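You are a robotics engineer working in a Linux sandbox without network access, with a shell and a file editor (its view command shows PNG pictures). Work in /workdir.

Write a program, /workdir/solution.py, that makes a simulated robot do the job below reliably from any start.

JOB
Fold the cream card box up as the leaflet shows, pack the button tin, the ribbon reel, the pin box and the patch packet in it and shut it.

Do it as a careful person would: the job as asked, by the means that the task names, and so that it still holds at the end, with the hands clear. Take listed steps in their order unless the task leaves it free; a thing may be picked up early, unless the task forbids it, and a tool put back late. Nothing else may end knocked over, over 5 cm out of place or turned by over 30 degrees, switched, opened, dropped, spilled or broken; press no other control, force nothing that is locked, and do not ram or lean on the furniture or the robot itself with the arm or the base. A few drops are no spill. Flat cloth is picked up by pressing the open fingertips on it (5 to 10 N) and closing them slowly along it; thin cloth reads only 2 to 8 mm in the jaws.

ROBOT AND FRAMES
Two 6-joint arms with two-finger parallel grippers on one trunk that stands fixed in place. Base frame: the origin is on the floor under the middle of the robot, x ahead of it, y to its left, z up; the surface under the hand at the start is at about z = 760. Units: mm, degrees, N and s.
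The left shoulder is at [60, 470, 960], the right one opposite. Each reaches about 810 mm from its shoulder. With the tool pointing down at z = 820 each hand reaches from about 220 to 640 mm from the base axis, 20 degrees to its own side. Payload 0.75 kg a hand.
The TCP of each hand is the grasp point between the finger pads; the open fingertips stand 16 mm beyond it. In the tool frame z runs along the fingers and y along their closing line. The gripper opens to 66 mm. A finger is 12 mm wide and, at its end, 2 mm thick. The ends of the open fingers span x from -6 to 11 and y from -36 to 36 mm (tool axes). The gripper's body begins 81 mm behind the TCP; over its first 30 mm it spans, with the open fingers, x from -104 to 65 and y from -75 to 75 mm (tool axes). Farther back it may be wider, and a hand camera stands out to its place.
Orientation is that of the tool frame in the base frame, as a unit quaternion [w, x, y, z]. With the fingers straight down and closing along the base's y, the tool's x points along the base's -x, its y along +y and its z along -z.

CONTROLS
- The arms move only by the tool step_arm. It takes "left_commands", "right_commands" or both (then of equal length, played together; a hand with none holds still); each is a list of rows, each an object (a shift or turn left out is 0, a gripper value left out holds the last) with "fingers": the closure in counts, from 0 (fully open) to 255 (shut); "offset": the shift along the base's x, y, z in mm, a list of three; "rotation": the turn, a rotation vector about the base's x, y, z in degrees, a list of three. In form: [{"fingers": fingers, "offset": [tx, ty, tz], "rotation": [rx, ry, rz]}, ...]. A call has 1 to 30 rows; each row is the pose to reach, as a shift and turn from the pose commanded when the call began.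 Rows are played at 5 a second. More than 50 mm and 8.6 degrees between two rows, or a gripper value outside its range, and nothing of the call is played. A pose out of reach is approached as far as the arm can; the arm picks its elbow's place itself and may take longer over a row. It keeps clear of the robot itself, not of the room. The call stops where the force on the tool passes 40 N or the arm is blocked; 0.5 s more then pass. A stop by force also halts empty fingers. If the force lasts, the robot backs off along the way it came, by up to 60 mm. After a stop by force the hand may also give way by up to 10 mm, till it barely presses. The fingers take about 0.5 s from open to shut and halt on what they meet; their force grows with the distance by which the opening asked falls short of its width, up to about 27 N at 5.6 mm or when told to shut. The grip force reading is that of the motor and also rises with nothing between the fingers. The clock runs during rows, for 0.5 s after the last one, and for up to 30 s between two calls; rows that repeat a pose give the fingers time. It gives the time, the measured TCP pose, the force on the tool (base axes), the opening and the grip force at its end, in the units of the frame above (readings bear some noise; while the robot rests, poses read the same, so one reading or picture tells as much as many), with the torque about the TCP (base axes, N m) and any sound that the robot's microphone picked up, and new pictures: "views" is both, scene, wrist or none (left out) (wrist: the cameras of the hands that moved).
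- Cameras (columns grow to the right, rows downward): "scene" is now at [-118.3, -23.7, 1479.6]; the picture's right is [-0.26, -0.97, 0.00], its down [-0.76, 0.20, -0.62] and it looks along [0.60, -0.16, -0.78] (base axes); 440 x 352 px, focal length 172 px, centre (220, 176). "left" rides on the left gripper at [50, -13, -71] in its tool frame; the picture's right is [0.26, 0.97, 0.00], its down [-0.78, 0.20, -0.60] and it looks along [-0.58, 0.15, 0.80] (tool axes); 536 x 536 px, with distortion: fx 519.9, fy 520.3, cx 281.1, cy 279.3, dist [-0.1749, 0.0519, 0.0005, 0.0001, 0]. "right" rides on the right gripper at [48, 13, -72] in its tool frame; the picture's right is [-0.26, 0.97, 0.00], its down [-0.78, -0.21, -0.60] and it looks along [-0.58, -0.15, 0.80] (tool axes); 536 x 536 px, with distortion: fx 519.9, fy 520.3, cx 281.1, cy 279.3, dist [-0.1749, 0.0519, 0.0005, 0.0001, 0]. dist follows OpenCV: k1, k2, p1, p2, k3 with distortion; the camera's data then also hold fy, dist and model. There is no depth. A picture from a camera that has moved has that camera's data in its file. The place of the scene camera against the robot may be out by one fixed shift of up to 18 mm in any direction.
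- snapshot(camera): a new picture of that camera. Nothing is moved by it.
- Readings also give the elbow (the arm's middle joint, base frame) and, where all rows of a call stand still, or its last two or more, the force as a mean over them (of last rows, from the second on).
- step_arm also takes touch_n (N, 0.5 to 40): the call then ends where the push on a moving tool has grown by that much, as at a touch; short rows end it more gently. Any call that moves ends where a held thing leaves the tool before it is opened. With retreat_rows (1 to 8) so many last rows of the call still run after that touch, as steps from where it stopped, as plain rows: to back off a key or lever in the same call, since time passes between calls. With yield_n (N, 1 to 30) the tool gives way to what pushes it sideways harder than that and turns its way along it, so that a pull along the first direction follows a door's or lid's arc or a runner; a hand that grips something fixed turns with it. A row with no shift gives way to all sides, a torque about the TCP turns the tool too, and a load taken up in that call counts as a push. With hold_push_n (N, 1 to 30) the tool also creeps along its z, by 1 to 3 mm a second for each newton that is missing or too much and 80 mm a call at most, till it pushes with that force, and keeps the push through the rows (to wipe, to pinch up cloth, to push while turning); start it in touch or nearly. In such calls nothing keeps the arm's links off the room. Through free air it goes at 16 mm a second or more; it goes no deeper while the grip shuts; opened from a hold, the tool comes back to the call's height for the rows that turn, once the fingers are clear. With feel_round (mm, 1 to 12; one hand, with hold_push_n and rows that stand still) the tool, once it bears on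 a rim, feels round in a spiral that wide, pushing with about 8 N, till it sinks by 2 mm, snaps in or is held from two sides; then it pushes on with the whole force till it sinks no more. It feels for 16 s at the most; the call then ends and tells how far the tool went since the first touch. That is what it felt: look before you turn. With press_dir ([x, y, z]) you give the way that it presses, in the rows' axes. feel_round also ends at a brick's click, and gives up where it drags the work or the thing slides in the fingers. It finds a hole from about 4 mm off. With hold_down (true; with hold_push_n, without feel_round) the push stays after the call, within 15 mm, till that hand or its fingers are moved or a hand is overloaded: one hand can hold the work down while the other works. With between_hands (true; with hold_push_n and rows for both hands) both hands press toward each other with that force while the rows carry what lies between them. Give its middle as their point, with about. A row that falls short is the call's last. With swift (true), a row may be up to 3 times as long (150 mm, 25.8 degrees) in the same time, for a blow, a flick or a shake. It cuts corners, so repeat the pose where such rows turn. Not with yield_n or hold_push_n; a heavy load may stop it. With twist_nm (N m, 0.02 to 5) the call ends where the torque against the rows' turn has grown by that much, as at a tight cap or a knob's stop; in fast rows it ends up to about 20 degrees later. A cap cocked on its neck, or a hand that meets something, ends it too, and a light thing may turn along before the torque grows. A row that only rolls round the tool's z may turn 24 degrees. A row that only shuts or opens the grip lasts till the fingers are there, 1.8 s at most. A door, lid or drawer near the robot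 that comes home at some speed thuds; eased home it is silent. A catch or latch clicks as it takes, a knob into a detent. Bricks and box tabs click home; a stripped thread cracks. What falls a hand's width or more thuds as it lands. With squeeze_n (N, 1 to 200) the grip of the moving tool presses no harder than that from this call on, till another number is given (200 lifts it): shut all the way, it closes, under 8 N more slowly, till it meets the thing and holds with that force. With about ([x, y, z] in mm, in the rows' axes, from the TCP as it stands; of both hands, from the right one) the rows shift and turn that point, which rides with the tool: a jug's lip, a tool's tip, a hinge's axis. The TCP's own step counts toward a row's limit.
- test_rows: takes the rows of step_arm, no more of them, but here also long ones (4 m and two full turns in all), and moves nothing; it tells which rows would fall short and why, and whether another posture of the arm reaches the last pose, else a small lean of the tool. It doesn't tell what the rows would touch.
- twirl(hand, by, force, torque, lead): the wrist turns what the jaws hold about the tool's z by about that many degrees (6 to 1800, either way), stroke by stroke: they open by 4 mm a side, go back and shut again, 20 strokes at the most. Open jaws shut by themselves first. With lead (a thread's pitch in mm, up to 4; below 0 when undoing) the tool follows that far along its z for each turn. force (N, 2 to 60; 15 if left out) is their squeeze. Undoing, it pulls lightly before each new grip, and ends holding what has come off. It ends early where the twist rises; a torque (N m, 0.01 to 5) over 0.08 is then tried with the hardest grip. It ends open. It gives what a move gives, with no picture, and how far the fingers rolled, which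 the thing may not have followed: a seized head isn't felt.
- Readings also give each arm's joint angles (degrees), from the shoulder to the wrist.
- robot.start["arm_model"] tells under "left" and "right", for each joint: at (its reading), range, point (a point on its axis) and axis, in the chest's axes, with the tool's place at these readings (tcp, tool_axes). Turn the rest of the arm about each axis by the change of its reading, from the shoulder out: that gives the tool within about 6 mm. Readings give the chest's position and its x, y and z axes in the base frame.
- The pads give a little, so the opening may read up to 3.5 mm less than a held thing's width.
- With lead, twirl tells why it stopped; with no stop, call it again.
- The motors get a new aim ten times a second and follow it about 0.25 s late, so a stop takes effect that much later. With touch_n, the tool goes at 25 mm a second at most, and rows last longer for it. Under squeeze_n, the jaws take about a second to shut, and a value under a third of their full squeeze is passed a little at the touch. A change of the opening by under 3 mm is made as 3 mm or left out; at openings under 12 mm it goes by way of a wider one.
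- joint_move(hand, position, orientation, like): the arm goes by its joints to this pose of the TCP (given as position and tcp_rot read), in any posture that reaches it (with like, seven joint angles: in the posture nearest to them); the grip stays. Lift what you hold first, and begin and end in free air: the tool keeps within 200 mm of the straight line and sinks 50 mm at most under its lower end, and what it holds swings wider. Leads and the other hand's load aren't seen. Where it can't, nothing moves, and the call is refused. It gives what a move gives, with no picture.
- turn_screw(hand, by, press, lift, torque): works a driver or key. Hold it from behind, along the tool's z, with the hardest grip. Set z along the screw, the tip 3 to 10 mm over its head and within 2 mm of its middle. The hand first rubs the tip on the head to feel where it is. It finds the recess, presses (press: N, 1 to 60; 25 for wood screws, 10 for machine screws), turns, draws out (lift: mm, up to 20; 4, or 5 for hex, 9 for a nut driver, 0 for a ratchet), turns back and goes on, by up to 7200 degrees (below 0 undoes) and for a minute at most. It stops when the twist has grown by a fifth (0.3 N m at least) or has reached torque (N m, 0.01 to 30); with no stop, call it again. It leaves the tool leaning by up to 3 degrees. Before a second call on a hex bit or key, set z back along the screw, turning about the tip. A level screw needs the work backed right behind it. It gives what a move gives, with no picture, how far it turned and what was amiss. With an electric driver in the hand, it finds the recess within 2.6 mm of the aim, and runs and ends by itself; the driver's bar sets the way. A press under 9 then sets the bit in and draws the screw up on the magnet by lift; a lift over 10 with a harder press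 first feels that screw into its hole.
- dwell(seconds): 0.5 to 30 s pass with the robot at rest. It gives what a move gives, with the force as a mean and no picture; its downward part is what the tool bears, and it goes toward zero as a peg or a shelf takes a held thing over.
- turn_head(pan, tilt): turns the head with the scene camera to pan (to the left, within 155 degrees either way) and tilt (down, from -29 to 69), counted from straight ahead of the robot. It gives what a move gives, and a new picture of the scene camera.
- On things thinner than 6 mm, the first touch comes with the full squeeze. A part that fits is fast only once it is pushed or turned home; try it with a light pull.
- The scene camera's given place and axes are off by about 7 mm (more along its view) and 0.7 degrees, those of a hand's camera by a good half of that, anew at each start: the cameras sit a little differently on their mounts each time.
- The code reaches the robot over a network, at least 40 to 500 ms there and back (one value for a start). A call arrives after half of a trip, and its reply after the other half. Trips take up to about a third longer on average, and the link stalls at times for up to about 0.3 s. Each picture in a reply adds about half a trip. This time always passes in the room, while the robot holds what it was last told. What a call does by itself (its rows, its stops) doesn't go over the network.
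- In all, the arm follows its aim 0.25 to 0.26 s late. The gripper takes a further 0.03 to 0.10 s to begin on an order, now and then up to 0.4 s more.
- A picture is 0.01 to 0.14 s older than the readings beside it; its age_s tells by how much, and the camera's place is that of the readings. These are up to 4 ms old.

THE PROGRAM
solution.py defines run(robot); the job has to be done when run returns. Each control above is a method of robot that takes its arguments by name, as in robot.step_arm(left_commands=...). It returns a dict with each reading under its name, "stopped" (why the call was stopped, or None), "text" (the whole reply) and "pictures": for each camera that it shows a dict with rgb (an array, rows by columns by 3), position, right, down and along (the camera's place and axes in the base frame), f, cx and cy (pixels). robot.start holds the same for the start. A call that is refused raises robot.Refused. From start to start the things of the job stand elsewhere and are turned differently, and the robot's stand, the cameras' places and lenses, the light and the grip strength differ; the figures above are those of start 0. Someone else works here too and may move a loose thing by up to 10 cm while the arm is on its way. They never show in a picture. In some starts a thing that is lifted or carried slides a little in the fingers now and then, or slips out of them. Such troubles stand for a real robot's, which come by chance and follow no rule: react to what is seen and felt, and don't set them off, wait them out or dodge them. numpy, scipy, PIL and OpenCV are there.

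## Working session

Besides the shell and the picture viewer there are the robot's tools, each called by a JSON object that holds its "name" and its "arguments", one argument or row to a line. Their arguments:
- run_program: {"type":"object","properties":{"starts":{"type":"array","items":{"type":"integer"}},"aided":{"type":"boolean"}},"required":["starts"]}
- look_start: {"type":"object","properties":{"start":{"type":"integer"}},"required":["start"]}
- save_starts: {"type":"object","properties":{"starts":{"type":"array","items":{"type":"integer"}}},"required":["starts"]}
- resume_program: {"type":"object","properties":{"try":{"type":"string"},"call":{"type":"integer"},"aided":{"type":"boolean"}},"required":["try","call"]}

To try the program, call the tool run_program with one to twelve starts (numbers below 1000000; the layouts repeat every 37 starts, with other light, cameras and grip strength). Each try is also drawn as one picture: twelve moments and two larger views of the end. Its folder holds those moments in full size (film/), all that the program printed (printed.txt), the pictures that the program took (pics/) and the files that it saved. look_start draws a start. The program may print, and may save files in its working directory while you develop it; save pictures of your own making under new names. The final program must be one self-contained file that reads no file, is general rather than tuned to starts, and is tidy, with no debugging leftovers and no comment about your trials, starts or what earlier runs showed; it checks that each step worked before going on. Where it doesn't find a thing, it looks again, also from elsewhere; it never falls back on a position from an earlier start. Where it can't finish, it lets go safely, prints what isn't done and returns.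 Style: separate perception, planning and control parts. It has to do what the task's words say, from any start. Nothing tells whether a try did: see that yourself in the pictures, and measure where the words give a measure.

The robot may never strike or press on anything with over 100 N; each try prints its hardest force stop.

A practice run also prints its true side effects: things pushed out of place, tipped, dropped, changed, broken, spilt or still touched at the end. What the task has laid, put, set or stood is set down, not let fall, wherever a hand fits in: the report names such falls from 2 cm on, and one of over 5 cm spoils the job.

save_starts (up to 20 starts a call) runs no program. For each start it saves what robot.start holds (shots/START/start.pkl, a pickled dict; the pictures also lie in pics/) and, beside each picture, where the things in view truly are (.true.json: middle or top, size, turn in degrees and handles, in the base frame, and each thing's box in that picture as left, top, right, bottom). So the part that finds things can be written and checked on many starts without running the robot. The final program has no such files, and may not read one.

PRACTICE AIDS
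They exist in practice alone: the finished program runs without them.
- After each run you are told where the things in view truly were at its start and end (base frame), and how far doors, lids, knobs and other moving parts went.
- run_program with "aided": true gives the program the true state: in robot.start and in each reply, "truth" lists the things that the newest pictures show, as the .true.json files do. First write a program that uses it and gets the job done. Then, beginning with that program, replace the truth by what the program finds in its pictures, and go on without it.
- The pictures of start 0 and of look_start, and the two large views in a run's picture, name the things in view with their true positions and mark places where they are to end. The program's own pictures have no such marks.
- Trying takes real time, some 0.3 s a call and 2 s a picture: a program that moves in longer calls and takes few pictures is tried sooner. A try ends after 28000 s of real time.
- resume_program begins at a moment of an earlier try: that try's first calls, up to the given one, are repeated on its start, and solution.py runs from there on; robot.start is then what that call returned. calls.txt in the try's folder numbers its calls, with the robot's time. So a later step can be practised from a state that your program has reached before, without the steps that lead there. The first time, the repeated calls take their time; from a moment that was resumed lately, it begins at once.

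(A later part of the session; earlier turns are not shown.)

```bash
cd /workdir; cat src/c_planning.py
```

```text
# ======================================================================================
# Planning
# ======================================================================================

HULL = np.array([(x, y, -81) for x in (-104, 65) for y in (-75, 75)]
                + [(x, y, 17) for x in (-6, 11) for y in (-36, 36)] + [(0, 0, -200)], float)


class Room:
    """Where a hand may go freely: over the things on the table and short of the leaflet."""

    def __init__(self):
        self.leaflet_x = 550.0
        self.height = 88.0  # over the table
        self.fence_y = np.inf  # beyond it, the left hand is at work

    def overreach(self, T):
        """How far a hand at T stands out toward the leaflet."""
        x, _, z = (apply(T, HULL) - (0, 0, TABLE)).T
        return max(0.0, np.minimum(x - self.leaflet_x - 0.25 * z, 3 * (320 - z)).max())

    def allows(self, T):
        _, y, z = apply(T, HULL).T
        return z.min() > TABLE + self.height and y.max() < self.fence_y and not self.overreach(T) and T[0, 3] > 240


def viewpoint(arm, R, target, distance):
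    """The tool pose of orientation R whose camera looks at a point from that far."""
    camera = R @ arm.mount()[:3, :3]
    return pose(camera, target - camera[:, 2] * distance) @ inv(arm.mount())


def viewpoints(arm, room, target, distances, pitches=(0, 20), rolls=(0,), turn=30):
    """All the tool poses, with their joint angles, from which a hand can well look at a point."""
    found = []
    for yaw, pitch, roll, distance in itertools.product(range(-180, 180, turn), pitches, rolls, distances):
        T = viewpoint(arm, rot('z', yaw) @ rot('y', pitch) @ rot('x', roll) @ DOWN, target, distance)
        if room.allows(T) and arm.ease(T) > 8 and abs(arm.joints(T)[3]) < 85:
            found.append((T, arm.joints(T)))
    return found


def slant(box, name, camera):
    """How far a camera is from looking along a panel.  From far off that line, two angles look alike."""
    parent, middle, outward, _ = PANELS[name]
    x, y, z = apply(inv(box.pose @ panel_frames(box.angles)[parent]), camera[:3, 3]) - (*middle, 0)
    out = np.dot((x, y), outward)
    return abs(bearing((out, z)) - min(box.angles[name], 40)) * min(1.0, np.hypot(out, z) / 150)


def view_cost(box, camera, panels):
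    """How ill a camera's place suits the telling of some panels' angles.  The lid shows best aslant from the side."""
    along = box.pose[:3, :3].T @ camera[:3, 2]
    return sum(500 * (1 - abs(along[0])) if name == 'lid' else 6 * max(0.0, slant(box, name, camera) - 62)
               for name in panels)


def calibration_tour(arm, room, box, targets, q, count):
    """Viewpoints in postures as unlike as may be, in a short order that begins with a distant one."""
    rim = SAMPLES[(SAMPLES[:, 5] < 0) & (SAMPLES[:, 6] < 0), 1:3]
    rim = apply(box.pose, np.c_[rim, np.zeros(len(rim))])

    def telling(T):
        camera = T @ arm.mount()
        x, y, z = apply(inv(camera), rim).T
        return camera[2, 2] < -0.62 and np.sum((abs(y) < 0.5 * z) & (abs(x) < np.where(y < -0.2 * z, 0.5, 0.3) * z)) > 85

    found = [(T, joints, distance) for target in targets for distance in (270, 330, 400)
             for T, joints in viewpoints(arm, room, box.point(*target, 0), [distance], (-20, 5, 30), (-35, 0, 35))
             if abs(joints[5]) < 150 and joints[4] > 24 and telling(T)]
    if len(found) < count:
        raise Unfinished('the %s hand cannot get a view of the box' % arm.side)
    marks = np.array([np.r_[joints * (1.5, 1, 1, 1.2, 1, 0.6), distance / 6] for _, joints, distance in found])
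    chosen = [int(np.argmin([abs(joints - q).sum() - 2 * distance for _, joints, distance in found]))]
    while len(chosen) < count:
        chosen.append(int(np.linalg.norm(marks[:, None] - marks[chosen], axis=2).min(1).argmax()))
    order = [chosen.pop(0)]
    while chosen:
        order.append(chosen.pop(int(abs(marks[chosen, :6] - marks[order[-1], :6]).max(1).argmin())))
    return [found[k][0] for k in order]


def easiest(arm, options, path_of, cost=lambda option: 0.0):
    """Of several ways to do a thing, the one that the arm does with most ease."""
    rated = [(arm.ease(*path_of(option)), option) for option in options]
    rated = [(min(ease, 14) - cost(option), option) for ease, option in rated if ease > 0]
    if not rated:
        raise Unfinished('the %s hand does not reach' % arm.side)
    return max(rated, key=lambda pair: pair[0])[1]


class Crease:
    """A crease that lies on the table, seen in section: u runs outward from it, z up.

    It is bent in strokes: one fingertip stands on the card at a depth inside the crease and holds it down,
    while the hand tilts about that fingertip and closes, so that the other finger carries the panel over.
    """
    RELIEF = 0.12  # how the inner faces of the fingers draw back from their tips

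    def __init__(self, box, name, flip=False, lean=0.0, along=0.0):
        _, middle, outward, outline = PANELS[name]
        self.out = box.pose[:3, :3] @ (*outward, 0)
        self.axis = np.cross(self.out, (0, 0, 1))
        self.origin = box.point(*middle, 0) + along * self.axis
        self.upright = box.facing(rot('z', (90 if outward[0] else 0) + (180 if flip else 0)))
        self.sign = np.sign(self.upright[:, 1] @ self.out)
        self.name, self.lean = name, lean
        self.most_tilt = 50.0 if name in ('front', 'inner') else 45.0
        self.links = [(max((np.array(outline) - middle) @ outward), 0.0)]  # lengths, and bends before them
        self.first_depth, self.footing = OPEN, (0.8, 20.0)  # for the first stroke: where to aim, and where to stand
        self.detour = 0.0  # how far outside its place the hand comes down
        if name == 'inner':  # on the strip between the two creases, or the wrong one gives
            self.links, self.first_depth, self.footing = [(49.1, 0.0)], 7.0, (1.2, 5.4)
        elif name == 'front':
            self.links = [(51.1, 0.0), (6.7, box.angles['top']), (3.0, box.angles['inner'])]
            self.first_depth, self.footing, self.detour = 5.5, (-np.inf, np.inf), 16.0

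    def at(self, tilt, gap, depth, lift=0.0):
        """The tool pose with the inner fingertip on the card."""
        R = rot(self.axis, tilt) @ rot(self.out, self.lean * np.clip(tilt / 22, 0, 1)) @ self.upright
        corner = -4.9 * np.sign((rot(self.out, self.lean) @ self.upright)[2, 0]) if self.lean else 0.0
        return tip_pose(R, self.origin - depth * self.out + (0, 0, CARD + lift), -self.sign * gap / 2, corner)

    def extent(self):
        """Poses that span what strokes ask of the arm."""
        return [self.at(tilt, OPEN - 1.2 * tilt, 8 + 0.7 * tilt) for tilt in np.linspace(0, self.most_tilt, 6)]

    def face(self, angle, side=1):
        """Points (u, z) along the outer face of the bent panel, or with side -1 its inner face."""
        start, points = np.array([0, CARD / 2]), []
        for length, bend in self.links:
            angle += bend
            points.append(start + np.outer(np.linspace(0, length, 100), heading(angle))
                          + side * CARD / 2 * heading(angle - 90))
            start = start + length * heading(angle)
        return np.vstack(points)

    def from_tip(self, angle, depth, tilt, side=1):
        """That face along the closing line and up the fingers, counted from the inner fingertip."""
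        points = self.face(angle, side) - (-depth, CARD - 1)
        return points @ heading(tilt), points @ heading(tilt + 90)

    def gap(self, angle, depth, tilt):
        """The opening at which the outer finger touches the panel."""
        across, up = self.from_tip(angle, depth, tilt)
        return max((across - self.RELIEF * up)[up > (-3.5 if angle < 90 else 0)], default=0.0)

    def depth(self, angle):
        """How far inside the crease the inner fingertip can stand while the outer one clears the panel."""
        margin = 7.0 if angle < 15 else 5.0 if angle < 45 else 6.5
        return float(min(OPEN - margin - self.face(angle)[:, 0].max(), sum(length for length, _ in self.links) + 4,
                         self.first_depth if angle < 8 else OPEN))

    def stroke(self, start, goal, depth):
        """Rows of (angle, tilt, gap).  First the panel's edge rides on the outer finger, later its tip pushes."""
        across, up = self.from_tip(start, depth, 0)
        edge = int(np.argmax(across)) if start < 60 else -1
        rows = []
        for angle in np.r_[np.arange(start + 5, goal - 2, 5.0), goal]:
            points = self.face(angle) - (-depth, CARD - 1)
            ride = bearing(points[edge]) - np.degrees(np.arcsin(min(1, up[edge] / np.linalg.norm(points[edge]))))
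            push = bearing(points[-35])
            tilt = ride if angle < 75 else push if angle > 130 else max(ride, min(push, angle - 55))
            tilt = min(tilt, self.most_tilt)
            inner_across, inner_up = self.from_tip(angle, depth, tilt, -1)
            room = min((inner_across + self.RELIEF * inner_up)[inner_up > 3], default=99.0)
            if (ride > self.most_tilt and angle - tilt < 52) or room < 0.5:
                break
            rows.append((angle, tilt, self.gap(angle, depth, tilt)))
        return rows


def plan_crease(arm, box, name):
    options = [Crease(box, name, flip, lean) for lean in (0, 9, -9, 16, -16) for flip in (False, True)]
    return easiest(arm, options, Crease.extent,
                   lambda crease: 0.5 * abs(crease.lean) + 0.01 * abs(arm.joints(crease.at(0, OPEN, 8))[5]))


def plan_ear(arm, box, sx, sy):
    """Poses and gaps for an ear: one fingertip stands in the corner of the floor, the other sweeps round it.

    The standing finger also keeps the side from leaning in, which would dig the ear into the card under it.
    """
    sweep = ((42, 66), (58, 66), (76, 66), (92, 66), (106, 62), (115, 50), (119, 36), (120, 22), (120, 12), (120, 4))

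    def path(flip):
        rows = []
        for angle, gap in sweep:
            R = rot('z', bearing(heading(angle) * (sx, sy))) @ rot('y', -5 if gap > 30 else -8)
            R = box.facing(R @ rot('z', 90 if flip else -90))
            rows.append((tip_pose(R, box.point(85 * sx, 53 * sy, CARD), gap / 2 if flip else -gap / 2), gap))
        return rows

    return easiest(arm, (path(False), path(True)), lambda rows: [T for T, _ in rows],
                   lambda rows: 0.02 * abs(arm.joints(rows[3][0])[5]))


def plan_shift(arm, box, places, sides=(-1, 1)):
    """A side wall, and poses with the jaws across it: where it stands, and with the box at each of the places."""
    def path(option):
        sx, y, turn = option
        R = rot('z', turn) @ DOWN
        lean = 32 * heading(min(90.0, box.angles[signed('side', sx)]))[0]
        return ([box.pose @ tip_pose(R, (sx * (96.5 + lean), y, 33))]
                + [on_table(*place) @ tip_pose(R, (sx * 96.5, y, 35)) for place in places])

    options = [(sx, y, turn) for sx in sides if box.angles[signed('side', sx)] > 60
               for y in (0, -20, 20) for turn in (90, -90)]
    best = easiest(arm, options, path, lambda option: 0.05 * abs(option[1]) + 0.02 * abs(arm.joints(path(option)[0])[5]))
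    return signed('side', best[0]), path(best)


def across(box, x, rear, front, turn=0.0, lean=0.0):
    """Pose and gap with the fingertips at two points (y, z) of the box's section at x."""
    line, middle = np.subtract(front, rear), np.add(front, rear) / 2
    R = box.facing(rot('x', bearing(line)) @ rot('y', lean) @ rot('z', turn))
    return tip_pose(R, box.point(x, *middle)), float(np.linalg.norm(line))


def section(name, y, out=0.0, **angles):
    """Where the line y of the flat blank comes to lie, as (y, z), on the outer face of its panel."""
    return apply(panel_frames(angles)[name], (0, y, -out))[1:]


def on_hem(slope, radius):
    """A point on the inner wall's upper face while that hangs from the upright front wall at a slope."""
    return section('inner', 149.3 + radius, front=90, top=20, inner=70 + slope)


def lowest(path):
    """How near the body of the hand comes to the table."""
    return min(apply(T, HULL[:4])[:, 2].min() for T in path) - TABLE


def clearance(A, B):
    """The distance between the bodies of two hands."""
    low, high = np.array([-104, -75, -135]), np.array([65, 75, -81])
    grid = np.array(list(itertools.product(*np.linspace(low, high, 5).T)))
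    beyond_box = [np.maximum(low - p, p - high) for p in (apply(inv(A) @ B, grid), apply(inv(B) @ A, grid))]
    return min((np.linalg.norm(np.maximum(d, 0), axis=1) + np.minimum(d.max(1), 0)).min() for d in beyond_box)


def plan_wall(arm, box, others):
    """For the left hand, from the front: raising the wall, and laying the inner wall over."""
    def paths(option):
        tilt, lean, turn = option
        start = box.angles['front'] - 18
        points = [section('front', 91.5 + np.interp(angle, (55, 90), (36, 46)), front=angle)
                  for angle in np.linspace(start, 90, 8)]
        points = [(y, max(z, 11.0)) for y, z in points]
        lift = [across(box, -62, point + OPEN * heading(132), point, turn, lean)
                for point in np.array([(points[0][0] + 28, points[0][1])] + points)]
        lay = []
        for slope, radius in ((-20, 30), (-5, 30), (8, 30), (20, 30), (30, 29), (42, 25), (52, 24)):
            point, down = on_hem(slope, radius), np.interp(slope, (-15, 25), (48, tilt))
            lay.append(across(box, -62, point, (94, point[1] - (94 - point[0]) * np.tan(np.radians(down))), turn, lean))
        return lift, lay

    def poses(option):
        return [T for path in paths(option) for T, _ in path]

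    def cost(option):
        near = min(clearance(A, B) for A in poses(option)[-4::3] for B in others)
        return (0.1 * (abs(option[1]) + option[0]) + 0.2 * abs(wrap(option[2], 180))
                + max(0.0, 34 - lowest(poses(option))) + 0.5 * max(0.0, 12 - near))

    return paths(easiest(arm, itertools.product((32, 39, 46), (0, 10, -10), (0, 180, 168, -168)), poses, cost))


def plan_press(arm, box, other, q):
    """For the left hand: its shut fingers come down aslant across the top of the front wall."""
    def path(option):
        tilt, yaw, turn = option
        R = box.facing(rot('z', yaw) @ rot('x', -tilt) @ rot('z', turn))
        return [tip_pose(R, box.point(-50, 79, z)) for z in (90, 64, 56)]

    def cost(option):
        return (max(0.0, 34 - lowest(path(option))) + 0.5 * max(0.0, 30 - clearance(path(option)[-1], other))
                + 0.02 * abs(arm.joints(path(option)[0]) - q).max())

    return path(easiest(arm, itertools.product((40, 48), (30, 45), range(-180, 180, 30)), path, cost))


def plan_tuck(box):
    """For the right hand, astride the front wall: the inner fingertip swings the inner wall down to it."""
    points = [on_hem(-5, 40) + (0, 12)] + [on_hem(slope, 41) for slope in (5, 20, 35, 50, 62, 74)] + [(83, 19)]
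    return [across(box, 58, (y, z), (np.interp(z, (25, 50), (94, 101)), z), 0, 12) for y, z in points]


def plan_corner(arm, box, sx):
    """Poses and gaps in which the jaws, astride a back ear and its side, pinch the ear well in."""
    spans = (((-27, -30), (27, 8)), ((-33, -8), (24, 20)), ((-32, 10), (14, 27)),
             ((-25, 23), (4, 31)), ((-16, 30), (1.5, 33)), ((-10, 32), (1.5, 33)))

    def path(turn):
        rows = []
        for span in spans:
            inner, outer = [np.array([sx * (96.5 + out), forward - 88.4, 28]) for out, forward in span]
            R = box.facing(rot('z', bearing(outer - inner) + turn))
            rows.append((tip_pose(R, box.point(*(inner + outer) / 2)), min(OPEN, np.linalg.norm(outer - inner))))
        return rows

    return easiest(arm, (path(90), path(-90)), lambda rows: [T for T, _ in rows],
                   lambda rows: 0.02 * abs(arm.joints(rows[2][0])[5]))


def plan_anchor(arm, box, height):
    """For the left hand: its fingertips, aslant from the front, at that height on the near side."""
    def path(option):
        tilt, turn, y = option
        T = tip_pose(box.facing(rot('x', -tilt) @ rot('z', turn)), box.point(-96.8, y, height))
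        return [drawn_back(T, 90), T]

    return path(easiest(arm, itertools.product((40, 46, 52), (90, -90), (36, 46)), path,
                        lambda option: 0.5 * (option[0] + option[2]) + max(0.0, 25 - lowest(path(option)))))


def plan_raise(arm, box):
    """For the right hand, holding the flap: poses that stand the back wall and the lid up, and let them back."""
    def path(option):
        turn, end = option
        poses = []
        for back in (box.angles['back'], 8, 16, 26, 40, 55, 68, 80, 55, 30):
            flap = np.interp(back, (0, 80), (box.angles['flap'], end))
            frame = box.pose @ panel_frames({'back': back, 'flap': flap})['flap']
            poses.append(frame @ tip_pose(rot('x', 90) @ rot('z', turn) @ DOWN, (0, -345, CARD / 2)))
        return poses

    return path(easiest(arm, itertools.product((0, 180), (58, 48, 38)), path, lambda option: -0.1 * option[1]))


def finger_room(T, gap, points):
    """How far the nearest of some points is from the fingers and the body of a hand."""
    x, y, z = apply(inv(T), points).T
    up, out = TIP[2] - z, abs(y) - gap / 2
    finger = np.max([abs(x - TIP[0]) - 4.9 - 0.41 * up, -out, out - 1.3 - 0.43 * up, -up], 0)
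    body = np.max([-104 - x, x - 65, abs(y) - 75, z + 81], 0)
    return min(finger.min(), body.min())


class Hold:
    """A way to hold a thing: turned by yaw about it, and leaning by pitch about the closing line."""
    LIFT = 70.0  # a thing is carried this high

    def __init__(self, thing, yaw, pitch):
        self.yaw, self.width = yaw, thing.size[0 if yaw % 180 == 90 else 1]
        self.tool = tip_pose(rot('z', yaw) @ rot('y', pitch) @ DOWN, (0, 0, 5 + 0.08 * abs(pitch)))
        self.cost = 0.3 * abs(pitch) + 0.5 * (self.width - thing.size[1])
        self.wide, self.narrow = min(OPEN, self.width + 22.0), self.width + 8.0

    def on(self, thing):
        return thing.pose() @ self.tool

    def merit(self, arm, thing, obstacles, gap):
        """How well it suits the arm and the room round a thing; -inf if it can't be done."""
        T = self.on(thing)
        ease = arm.ease(T, above(T, self.LIFT))
        room = finger_room(T, gap, obstacles) if ease > 2 else 0.0
        return min(ease, 10) + 2 * min(room, 6) - self.cost if room > 0.5 else -np.inf


def holds(arm, thing, obstacles):
    """The holds in which an arm can take a thing, the best first."""
    options = [Hold(thing, yaw, pitch) for yaw in range(0, 360, 30 if thing.round else 90)
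               for pitch in (0, 10, -10, 20, -20)]
    rated = [(hold.merit(arm, thing, obstacles, hold.wide), hold) for hold in options]
    return [hold for merit, hold in sorted(rated, key=lambda pair: -pair[0]) if merit > -np.inf]


def spacing(thing, obstacles):
    """How far a thing keeps from other things' outlines."""
    return np.linalg.norm(thing.outline()[:24, None, :2] - obstacles[:, :2], axis=2).min()


def plan_packing(arm, box, thing, others, obstacles):
    """A hold on a thing and its place in the box, corners first; None if the arm can't do it."""
    spots = [(box.point(x, y, 0)[:2], 9 * (x == 0) + 9 * (y == -6) + 0.02 * y) for x in (-35, 0, 35) for y in (-40, -6, 28)]
    spots = [(spot, cost) for spot, cost in spots if all(np.hypot(*(spot - other.place[:2])) > 45 for other in others)]
    for hold in holds(arm, thing, obstacles):
        rated = []
        for (spot, cost), turn in itertools.product(spots, range(0, 360, 90)):
            laid = Thing(thing.name, (*spot, place_of(box.pose)[2] + turn - hold.yaw), thing.size)
            free = spacing(laid, obstacles)
            if free > 4:
                rated.append((hold.merit(arm, laid, obstacles, hold.narrow) + 0.3 * min(free, 10) - cost, laid))
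        merit, laid = max(rated, key=lambda pair: pair[0], default=(-np.inf, None))
        if merit > -np.inf:
            return hold, laid
    return None


def plan_relay(giver, taker, thing, obstacles, nearest_x):
    """A hold on a thing, and a free place for it that both arms reach; None if there is none."""
    spots = np.array(list(itertools.product(np.arange(nearest_x, 500, 8), np.arange(-130, 130, 8))))
    free = np.linalg.norm(spots[:, None] - obstacles[:, :2], axis=2).min(1)
    cost = np.max([np.linalg.norm(spots - shoulder[:2], axis=1) for shoulder in SHOULDER.values()], 0) - 3 * np.minimum(free, 52)
    takes = holds(giver, thing, obstacles)[:8]
    for spot in [spots[k] for k in np.argsort(cost) if free[k] > 38][:25]:
        for turn, hold in itertools.product((0, 180, 30, 210, -30, 150, 60, 240), takes):
            laid = Thing(thing.name, (*spot, bearing(spot - SHOULDER[taker.side][:2]) + turn), thing.size)
            if hold.merit(giver, laid, obstacles, hold.narrow) > -np.inf and holds(taker, laid, obstacles):
                return hold, laid
    return None


SHUTTING_X = -30.0  # the section of the box in which both hands work on the lid


def behind(box, total, out=0.0):
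    """Pose and gap with a fingertip behind the lid, where the back wall and the lid are bent by a total angle."""
    back = np.interp(total, (25, 95, 104), (25, 85, 90))
    dip, radius = np.interp(total, (25, 120, 160), (40, 50, 66)), np.interp(total, (130, 158), (153, 110))
    out += (173 - radius) * np.tan(np.radians(max(0.0, dip + 23 - total))) + 2 * (total < 130)
    point = section('lid', -142.7 - radius, out, back=back, lid=total - back)
    return tip_pose(box.facing(rot('x', 90 - dip)), box.point(SHUTTING_X, *point), 9.0), 18.0


def brace(box, total, wide=False):
    """For the right hand: one fingertip on the lid, the other behind the back wall, or if wide still clear of it."""
    angles = {'back': 90, 'lid': total - 90}
    front = section('lid', -194 if wide else -197, **angles)
    rear = front - OPEN * heading(173 - total) if wide else section('back', -136, -3.0, **angles)
    return across(box, SHUTTING_X, rear, front)


def plan_flap(arm, box, depth):
    """For the left hand, from the front: the back of its shut fingers is a shoehorn for the flap's edge.

    The poses bend the flap, and end with the fingertips that much behind the front wall, just over its height.
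    """
    edges = [section('flap', -358.6, back=89.5, lid=box.closure() - 89.5, flap=flap)
             for flap in np.linspace(box.angles['flap'] - 12, 90, 6)]
    points = [(y - 2, max(z - 17, 63)) for y, z in edges] + [(83 - depth, 61)]
    points.insert(0, np.add(points[0], (16, 0)))

    def path(option):
        tilt, lean, turn = option
        R = box.facing(rot('x', -tilt) @ rot('y', lean) @ rot('z', turn))
        return [tip_pose(R, box.point(SHUTTING_X, *point)) for point in points]

    return path(easiest(arm, itertools.product((28, 32, 36, 40), (0, 12, -12), (0, 180)), path,
                        lambda option: 0.9 * option[0] + 0.1 * abs(option[1])))
```

```bash
cd /workdir; cat src/a_geometry.py
```

```text
"""Folds the cream card box up, packs the four things from the tray in it and shuts it.

The file has five parts: geometry and models, perception, planning, control, and the job itself.
Poses are 4 x 4 matrices in the base frame; lengths are in mm, angles in degrees, forces in N.
"""
import itertools
import re

import cv2
import numpy as np
from scipy.optimize import least_squares
from scipy.spatial.transform import Rotation

TABLE = 760.0


class Unfinished(Exception):
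    """A step of the job could not be brought about."""


# ======================================================================================
# Geometry
# ======================================================================================

def unit(v):
    v = np.asarray(v, float)
    return v / np.linalg.norm(v)


def heading(angle):
    return np.array([np.cos(np.radians(angle)), np.sin(np.radians(angle))])


def bearing(v):
    return float(np.degrees(np.arctan2(v[1], v[0])))


def wrap(angle, period=360.0):
    return (angle + period / 2) % period - period / 2


def rot(axis, angle):
    x, y, z = np.eye(3)['xyz'.index(axis)] if isinstance(axis, str) else unit(axis)
    cos, sin = heading(angle)
    K = np.array([[0, -z, y], [z, 0, -x], [-y, x, 0]])
    return np.eye(3) + sin * K + (1 - cos) * K @ K


def rotvec(R):
    return Rotation.from_matrix(R).as_rotvec(degrees=True)


def from_rotvec(v):
    size = np.linalg.norm(v)
    return rot(v, size) if size > 1e-12 else np.eye(3)


def ortho(R):
    u, _, vt = np.linalg.svd(R)
    return u @ vt


def pose(R, p):
    T = np.eye(4)
    T[:3, :3] = R
    T[:3, 3] = p
    return T


def shift(x, y, z):
    return pose(np.eye(3), (x, y, z))


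def inv(T):
    return pose(T[:3, :3].T, -T[:3, :3].T @ T[:3, 3])


def apply(T, points):
    return np.asarray(points, float) @ T[:3, :3].T + T[:3, 3]


def turn_about(axis, point, angle):
    R = rot(axis, angle)
    return pose(R, point - R @ np.asarray(point, float))


def twist(x, about=np.zeros(3)):
    """The small motion x = (rotation vector, shift), turning about a point."""
    R = from_rotvec(x[:3])
    return pose(R, about - R @ about + x[3:6])


def apart(A, B):
    """Distance and angle between two poses."""
    return np.linalg.norm(B[:3, 3] - A[:3, 3]), np.linalg.norm(rotvec(B[:3, :3] @ A[:3, :3].T))


def blend(A, B, t):
    R = from_rotvec(t * rotvec(B[:3, :3] @ A[:3, :3].T)) @ A[:3, :3]
    return pose(R, A[:3, 3] + t * (B[:3, 3] - A[:3, 3]))


def above(T, height):
    return shift(0, 0, height) @ T


def drawn_back(T, length):
    return T @ shift(0, 0, -length)


def on_table(x, y, yaw):
    return pose(rot('z', yaw), (x, y, TABLE))


def place_of(T):
    return np.array([T[0, 3], T[1, 3], bearing(T[:2, 0])])


def inside(polygon, x, y):
    within = np.zeros(np.shape(x), bool)
    for (x0, y0), (x1, y1) in zip(polygon, polygon[1:] + polygon[:1]):
        if y0 != y1:
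            within ^= ((y0 > y) != (y1 > y)) & (x < x0 + (y - y0) * (x1 - x0) / (y1 - y0))
    return within


# ======================================================================================
# Model of the arms
# ======================================================================================

DOWN = np.diag([-1.0, 1.0, -1.0])
TIP = np.array([2.9, 0.0, 16.7])  # midway between the fingertips, in the tool frame
OPEN = 66.0
SHOULDER = {'left': np.array([60.0, 470.0, 960.0]), 'right': np.array([60.0, -470.0, 960.0])}
AXES = 'zyyzyz'
LINKS = ((0, 0, 0), (59.5, 0, 300), (0, 0, 200), (0, 0, 100), (0, 0, 104.8), (0, 0, 95.1))
MASSES = ((1, (20, 0, 200), 0.8), (2, (0, 0, 100), 0.33), (3, (0, 0, 60), 0.4),
          (4, (0, 0, 45), 0.12), (5, (-15, 0, 15), 0.75))
# Joint ranges, narrowed so as to keep off the stretched elbow and the straight wrist.
RANGES = np.array([[-170, 170], [-100, 66], [24, 168], [-168, 168], [19, 121], [-168, 168]], float)
SAG = np.array([0.14, 0.14, 0.13, 0.3, 0.28, 0.3])  # degrees per N m of weight
COMPLIANCE = np.array([0.2, 0.18, 0.2, 0.4, 0.4, 0.5])  # degrees per N m of push
MOUNT = {
    'right': pose(ortho(np.array([[-0.2565, 0.9665, 0], [-0.776, -0.206, -0.596], [-0.576, -0.153, 0.803]]).T),
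                  (48.6, 13.3, -73.4)),
    'left': pose(ortho(np.array([[0.2565, 0.9665, 0], [-0.776, 0.206, -0.596], [-0.576, 0.153, 0.803]]).T),
                 (48.8, -13.2, -72.4))}


def joint_frames(side, q):
    """The frames of the six joints, and that of the tool."""
    T = shift(*SHOULDER[side])
    chain = []
    for axis, angle, link in zip(AXES, q, LINKS):
        T = T @ pose(rot(axis, angle), (0, 0, 0))
        chain.append(T)
        T = T @ shift(*link)
    return chain + [T]


def forward(side, q):
    return joint_frames(side, q)[-1]


def inverse(side, T):
    """Joint angles for a tool pose with the elbow up, or None out of reach."""
    wrist = T[:3, 3] - 199.9 * T[:3, 2] - SHOULDER[side]
    upper, fore, crook = np.hypot(59.5, 300), 300.0, bearing((300, 59.5))
    cos = (wrist @ wrist - upper ** 2 - fore ** 2) / (2 * upper * fore)
    if abs(cos) > 1:
        return None
    bend = np.degrees(np.arccos(cos))
    q1 = bearing(wrist)
    q2 = bearing((wrist[2], np.hypot(*wrist[:2]))) - bearing((upper, 0) + fore * heading(bend)) - crook
    q3 = bend + crook
    M = (rot('z', q1) @ rot('y', q2 + q3)).T @ T[:3, :3]
    q5 = np.degrees(np.arccos(np.clip(M[2, 2], -1, 1)))
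    return np.array([q1, q2, q3, bearing(M[:2, 2]), q5, bearing((-M[2, 0], M[2, 1]))])


def torques(chain, point, force, joints=6):
    """What a force at a point asks of the first joints, in N m."""
    result = np.zeros(6)
    for j, frame in enumerate(chain[:joints]):
        result[j] = frame[:3, 'xyz'.index(AXES[j])] @ np.cross(point - frame[:3, 3], force) / 1000
    return result


def weight_torques(chain):
    return sum(torques(chain, apply(chain[k], centre), (0, 0, -9.81 * mass), k + 1) for k, centre, mass in MASSES)


def finger_points(sign, gap):
    """Points on the edges of one finger, in the tool frame."""
    return np.array([(x, sign * (gap / 2 + y), TIP[2] - h) for h in np.linspace(0, 62, 12)
                     for x, y in ((-2 - 0.41 * h, 0.12 * h), (7.8 + 0.41 * h, 0.12 * h),
                                  (7.8 + 0.25 * h, 1.3 + 0.43 * h), (-2 - 0.25 * h, 1.3 + 0.43 * h))])


def tip_pose(R, point, y=0.0, x=0.0):
    """The tool pose that has the place (x, y) in the plane of the fingertips at a point."""
    return pose(R, np.asarray(point, float) - R @ (TIP + (x, y, 0)))


class Arm:
    """An arm's true geometry: offsets of its six joints, of its camera's mount and of its foot."""

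    def __init__(self, side):
        self.side = side
        self.offsets = np.zeros(18)
        self.calibrated = False

    def foot(self):
        return twist(self.offsets[12:], SHOULDER[self.side])

    def mount(self):
        return MOUNT[self.side] @ twist(self.offsets[6:12])

    def tool(self, q):
        return self.foot() @ forward(self.side, q + self.offsets[:6])

    def camera(self, q):
        return self.tool(q) @ self.mount()

    def joints(self, T):
        q = inverse(self.side, inv(self.foot()) @ T)
        return None if q is None else q - self.offsets[:6]

    def ease(self, *path):
        """How many degrees the joints keep inside their ranges along a path; negative if it can't be done."""
        Q = [self.joints(T) for T in path]
        if any(q is None for q in Q):
            return -999.0
        Q = np.array(Q)
        if len(Q) > 1 and np.abs(np.diff(Q, axis=0)).max() > 150:
            return -500.0
        return float(min((Q - RANGES[:, 0]).min(), (RANGES[:, 1] - Q).min()))


# ======================================================================================
# Model of the box
# ======================================================================================
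# Box frame: origin under the middle of the floor, y toward the front wall, z up.
# '+' names the panels on the side of +x, which lies away from the robot.

CARD = 3.0


def mirrored(points):
    return [(-x, y) for x, y in points][::-1]


def symmetric(points):
    return points + mirrored(points)


SIDE = [(96.5, -88.4), (147.3, -88.4), (147.3, 88.4), (96.5, 88.4)]
FRONT_EAR = [(99.6, 88.4), (145.6, 88.4), (145.6, 127.5), (135.4, 148), (99.6, 148)]
BACK_EAR = [(99.6, -146), (135.4, -146), (145.6, -126.7), (145.6, -88.4), (99.6, -88.4)]
WING = [(91.5, -309.4), (135.1, -291.8), (135, -195.4), (127.5, -180), (118.5, -166), (109, -156),
        (100, -150), (91.5, -148.5)]
SLOT = [(35, 82.6), (35, 87), (71.2, 87), (71.2, 82.6)]
# name: parent, middle of the crease, direction away from the parent, outline in the flat blank
PANELS = {
    'floor': (None, None, None, symmetric([(96.5, -91.5), (96.5, 91.5)])),
    'side+': ('floor', (96.5, 0), (1, 0), SIDE),
    'side-': ('floor', (-96.5, 0), (-1, 0), mirrored(SIDE)),
    'front ear+': ('side+', (122, 88.4), (0, 1), FRONT_EAR),
    'front ear-': ('side-', (-122, 88.4), (0, 1), mirrored(FRONT_EAR)),
    'back ear+': ('side+', (122, -88.4), (0, -1), BACK_EAR),
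    'back ear-': ('side-', (-122, -88.4), (0, -1), mirrored(BACK_EAR)),
    'front': ('floor', (0, 91.5), (0, 1), symmetric([(97.5, 91.5), (97.5, 142.6)])),
    'top': ('front', (0, 142.6), (0, 1), symmetric([(94, 142.6), (94, 149.3)])),
    'inner': ('top', (0, 149.3), (0, 1),
              symmetric([(94, 149.3), (91.6, 198.4), (71, 198.4), (69, 201.3), (38, 201.3), (36, 198.4)])),
    'back': ('floor', (0, -91.5), (0, -1), symmetric([(96.5, -142.7), (96.5, -91.5)])),
    'lid': ('back', (0, -142.7), (0, -1), symmetric([(92.9, -316), (92.9, -142.7)])),
    'wing+': ('lid', (91.5, -230), (1, 0), WING),
    'wing-': ('lid', (-91.5, -230), (-1, 0), mirrored(WING)),
    'flap': ('lid', (0, -316), (0, -1), symmetric([(75.1, -358.6), (87.5, -316)]))}
NAMES = list(PANELS)
TUCKED = {'side+': 89.0, 'side-': 89.0, 'front ear+': 89.6, 'front ear-': 89.6, 'front': 89.5, 'top': 84.0, 'inner': 95.0}
HINGES = NAMES[1:]


def signed(name, sign):
    return name + ('+' if sign > 0 else '-')


def panel_frames(angles):
    """For each panel, the motion that takes it from the flat blank to its folded place."""
    frames = {'floor': np.eye(4)}
    for name in HINGES:
        parent, (x, y), (dx, dy), _ = PANELS[name]
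        angle = angles.get(name, 0.0)
        frames[name] = frames[parent] @ turn_about((dy, -dx, 0), (x, y, CARD / 2), angle) if angle else frames[parent]
    return frames


def outline_samples(step=5.0):
    """Rows of (panel, x, y, outward x, outward y, panel across a crease or -1, panel across a slit or -1)."""
    def panel_at(point, among):
        return next((NAMES.index(other) for other in among if inside(PANELS[other][3], *point)), -1)

    rows = []
    for index, name in enumerate(NAMES):
        others = [other for other in NAMES if other != name]
        joined = [other for other in others if name == PANELS[other][0] or other == PANELS[name][0]]
        for polygon in [PANELS[name][3]] + ([SLOT, mirrored(SLOT)] if name == 'floor' else []):
            corners = np.array(polygon, float)
            for a, b in zip(corners, np.roll(corners, -1, 0)):
                count = int(np.linalg.norm(b - a) / step + 0.2)
                out = unit((b - a)[::-1] * (1, -1))
                for t in (np.arange(count) + 0.5) / max(count, 1):
                    p = a + t * (b - a)
                    rows.append((index, *p, *out, panel_at(p + 0.5 * out, joined), panel_at(p + 4.2 * out, NAMES)))
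    return np.array(rows, float)


SAMPLES = outline_samples()


def rest_angle(reached):
    """Where a crease springs back to from the farthest angle that it was bent to."""
    return max(0.0, 0.6 * (reached - 14))


class Box:
    """What is known of the box: its pose, the angles of its creases, and how far each is in doubt."""

    def __init__(self, T, angles=None, doubt=None):
        self.pose = T
        self.angles = {**dict.fromkeys(HINGES, 0.0), **(angles or {})}
        self.doubt = dict(doubt or {})

    def expect(self, name, angle, doubt=8.0):
        self.angles[name] = float(angle)
        self.doubt[name] = doubt

    def but(self, angles, doubt=0.0):
        """The same box with some creases at other angles."""
        return Box(self.pose, {**self.angles, **angles}, {**self.doubt, **dict.fromkeys(angles, doubt)})

    def closure(self):
        """How far the back wall and the lid are bent together; 180 when the box is shut."""
        return self.angles['back'] + self.angles['lid']

    def point(self, x, y, z):
        return apply(self.pose, (x, y, z))

    def facing(self, R):
        """A tool orientation that is given in the box's axes, counted from straight down."""
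        return self.pose[:3, :3] @ R @ DOWN

    def rim(self):
        """Points along the edges of the panels that stand off the table."""
        frames = panel_frames(self.angles)
        stack = np.array([frames[name] for name in NAMES])[SAMPLES[:, 0].astype(int)]
        points = np.einsum('nij,nj->ni', stack[:, :3], np.c_[SAMPLES[:, 1:3], [(CARD / 2, 1)] * len(SAMPLES)])
        return apply(self.pose, points[points[:, 2] > 8])


# ======================================================================================
# Model of the things to pack
# ======================================================================================

# name: hue in degrees, size (long, short, height), whether it is round
THINGS = {'ribbon reel': (355, (50, 50, 20), True), 'pin box': (50, (52, 36, 18), False),
          'patch packet': (130, (56, 42, 20), False), 'button tin': (225, (49, 49, 20), True)}
SHELF = TABLE + 3.3  # the floors of the tray and of the box


class Thing:
    """A thing that lies at (x, y, yaw), with its size as it lies."""

    def __init__(self, name, place, size=None):
        self.name, self.place = name, np.array(place, float)
        self.size, self.round = size or THINGS[name][1], THINGS[name][2]

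    def pose(self):
        return pose(rot('z', self.place[2]), (*self.place[:2], SHELF))

    def outline(self):
        """Points round its foot and its top."""
        ring = np.array([heading(angle) for angle in range(0, 360, 15)])
        ring = ring if self.round else ring / abs(ring).max(1, keepdims=True)
        return apply(self.pose(), [(x, y, z) for z in (0, self.size[2]) for x, y in ring * self.size[:2] / 2])
```

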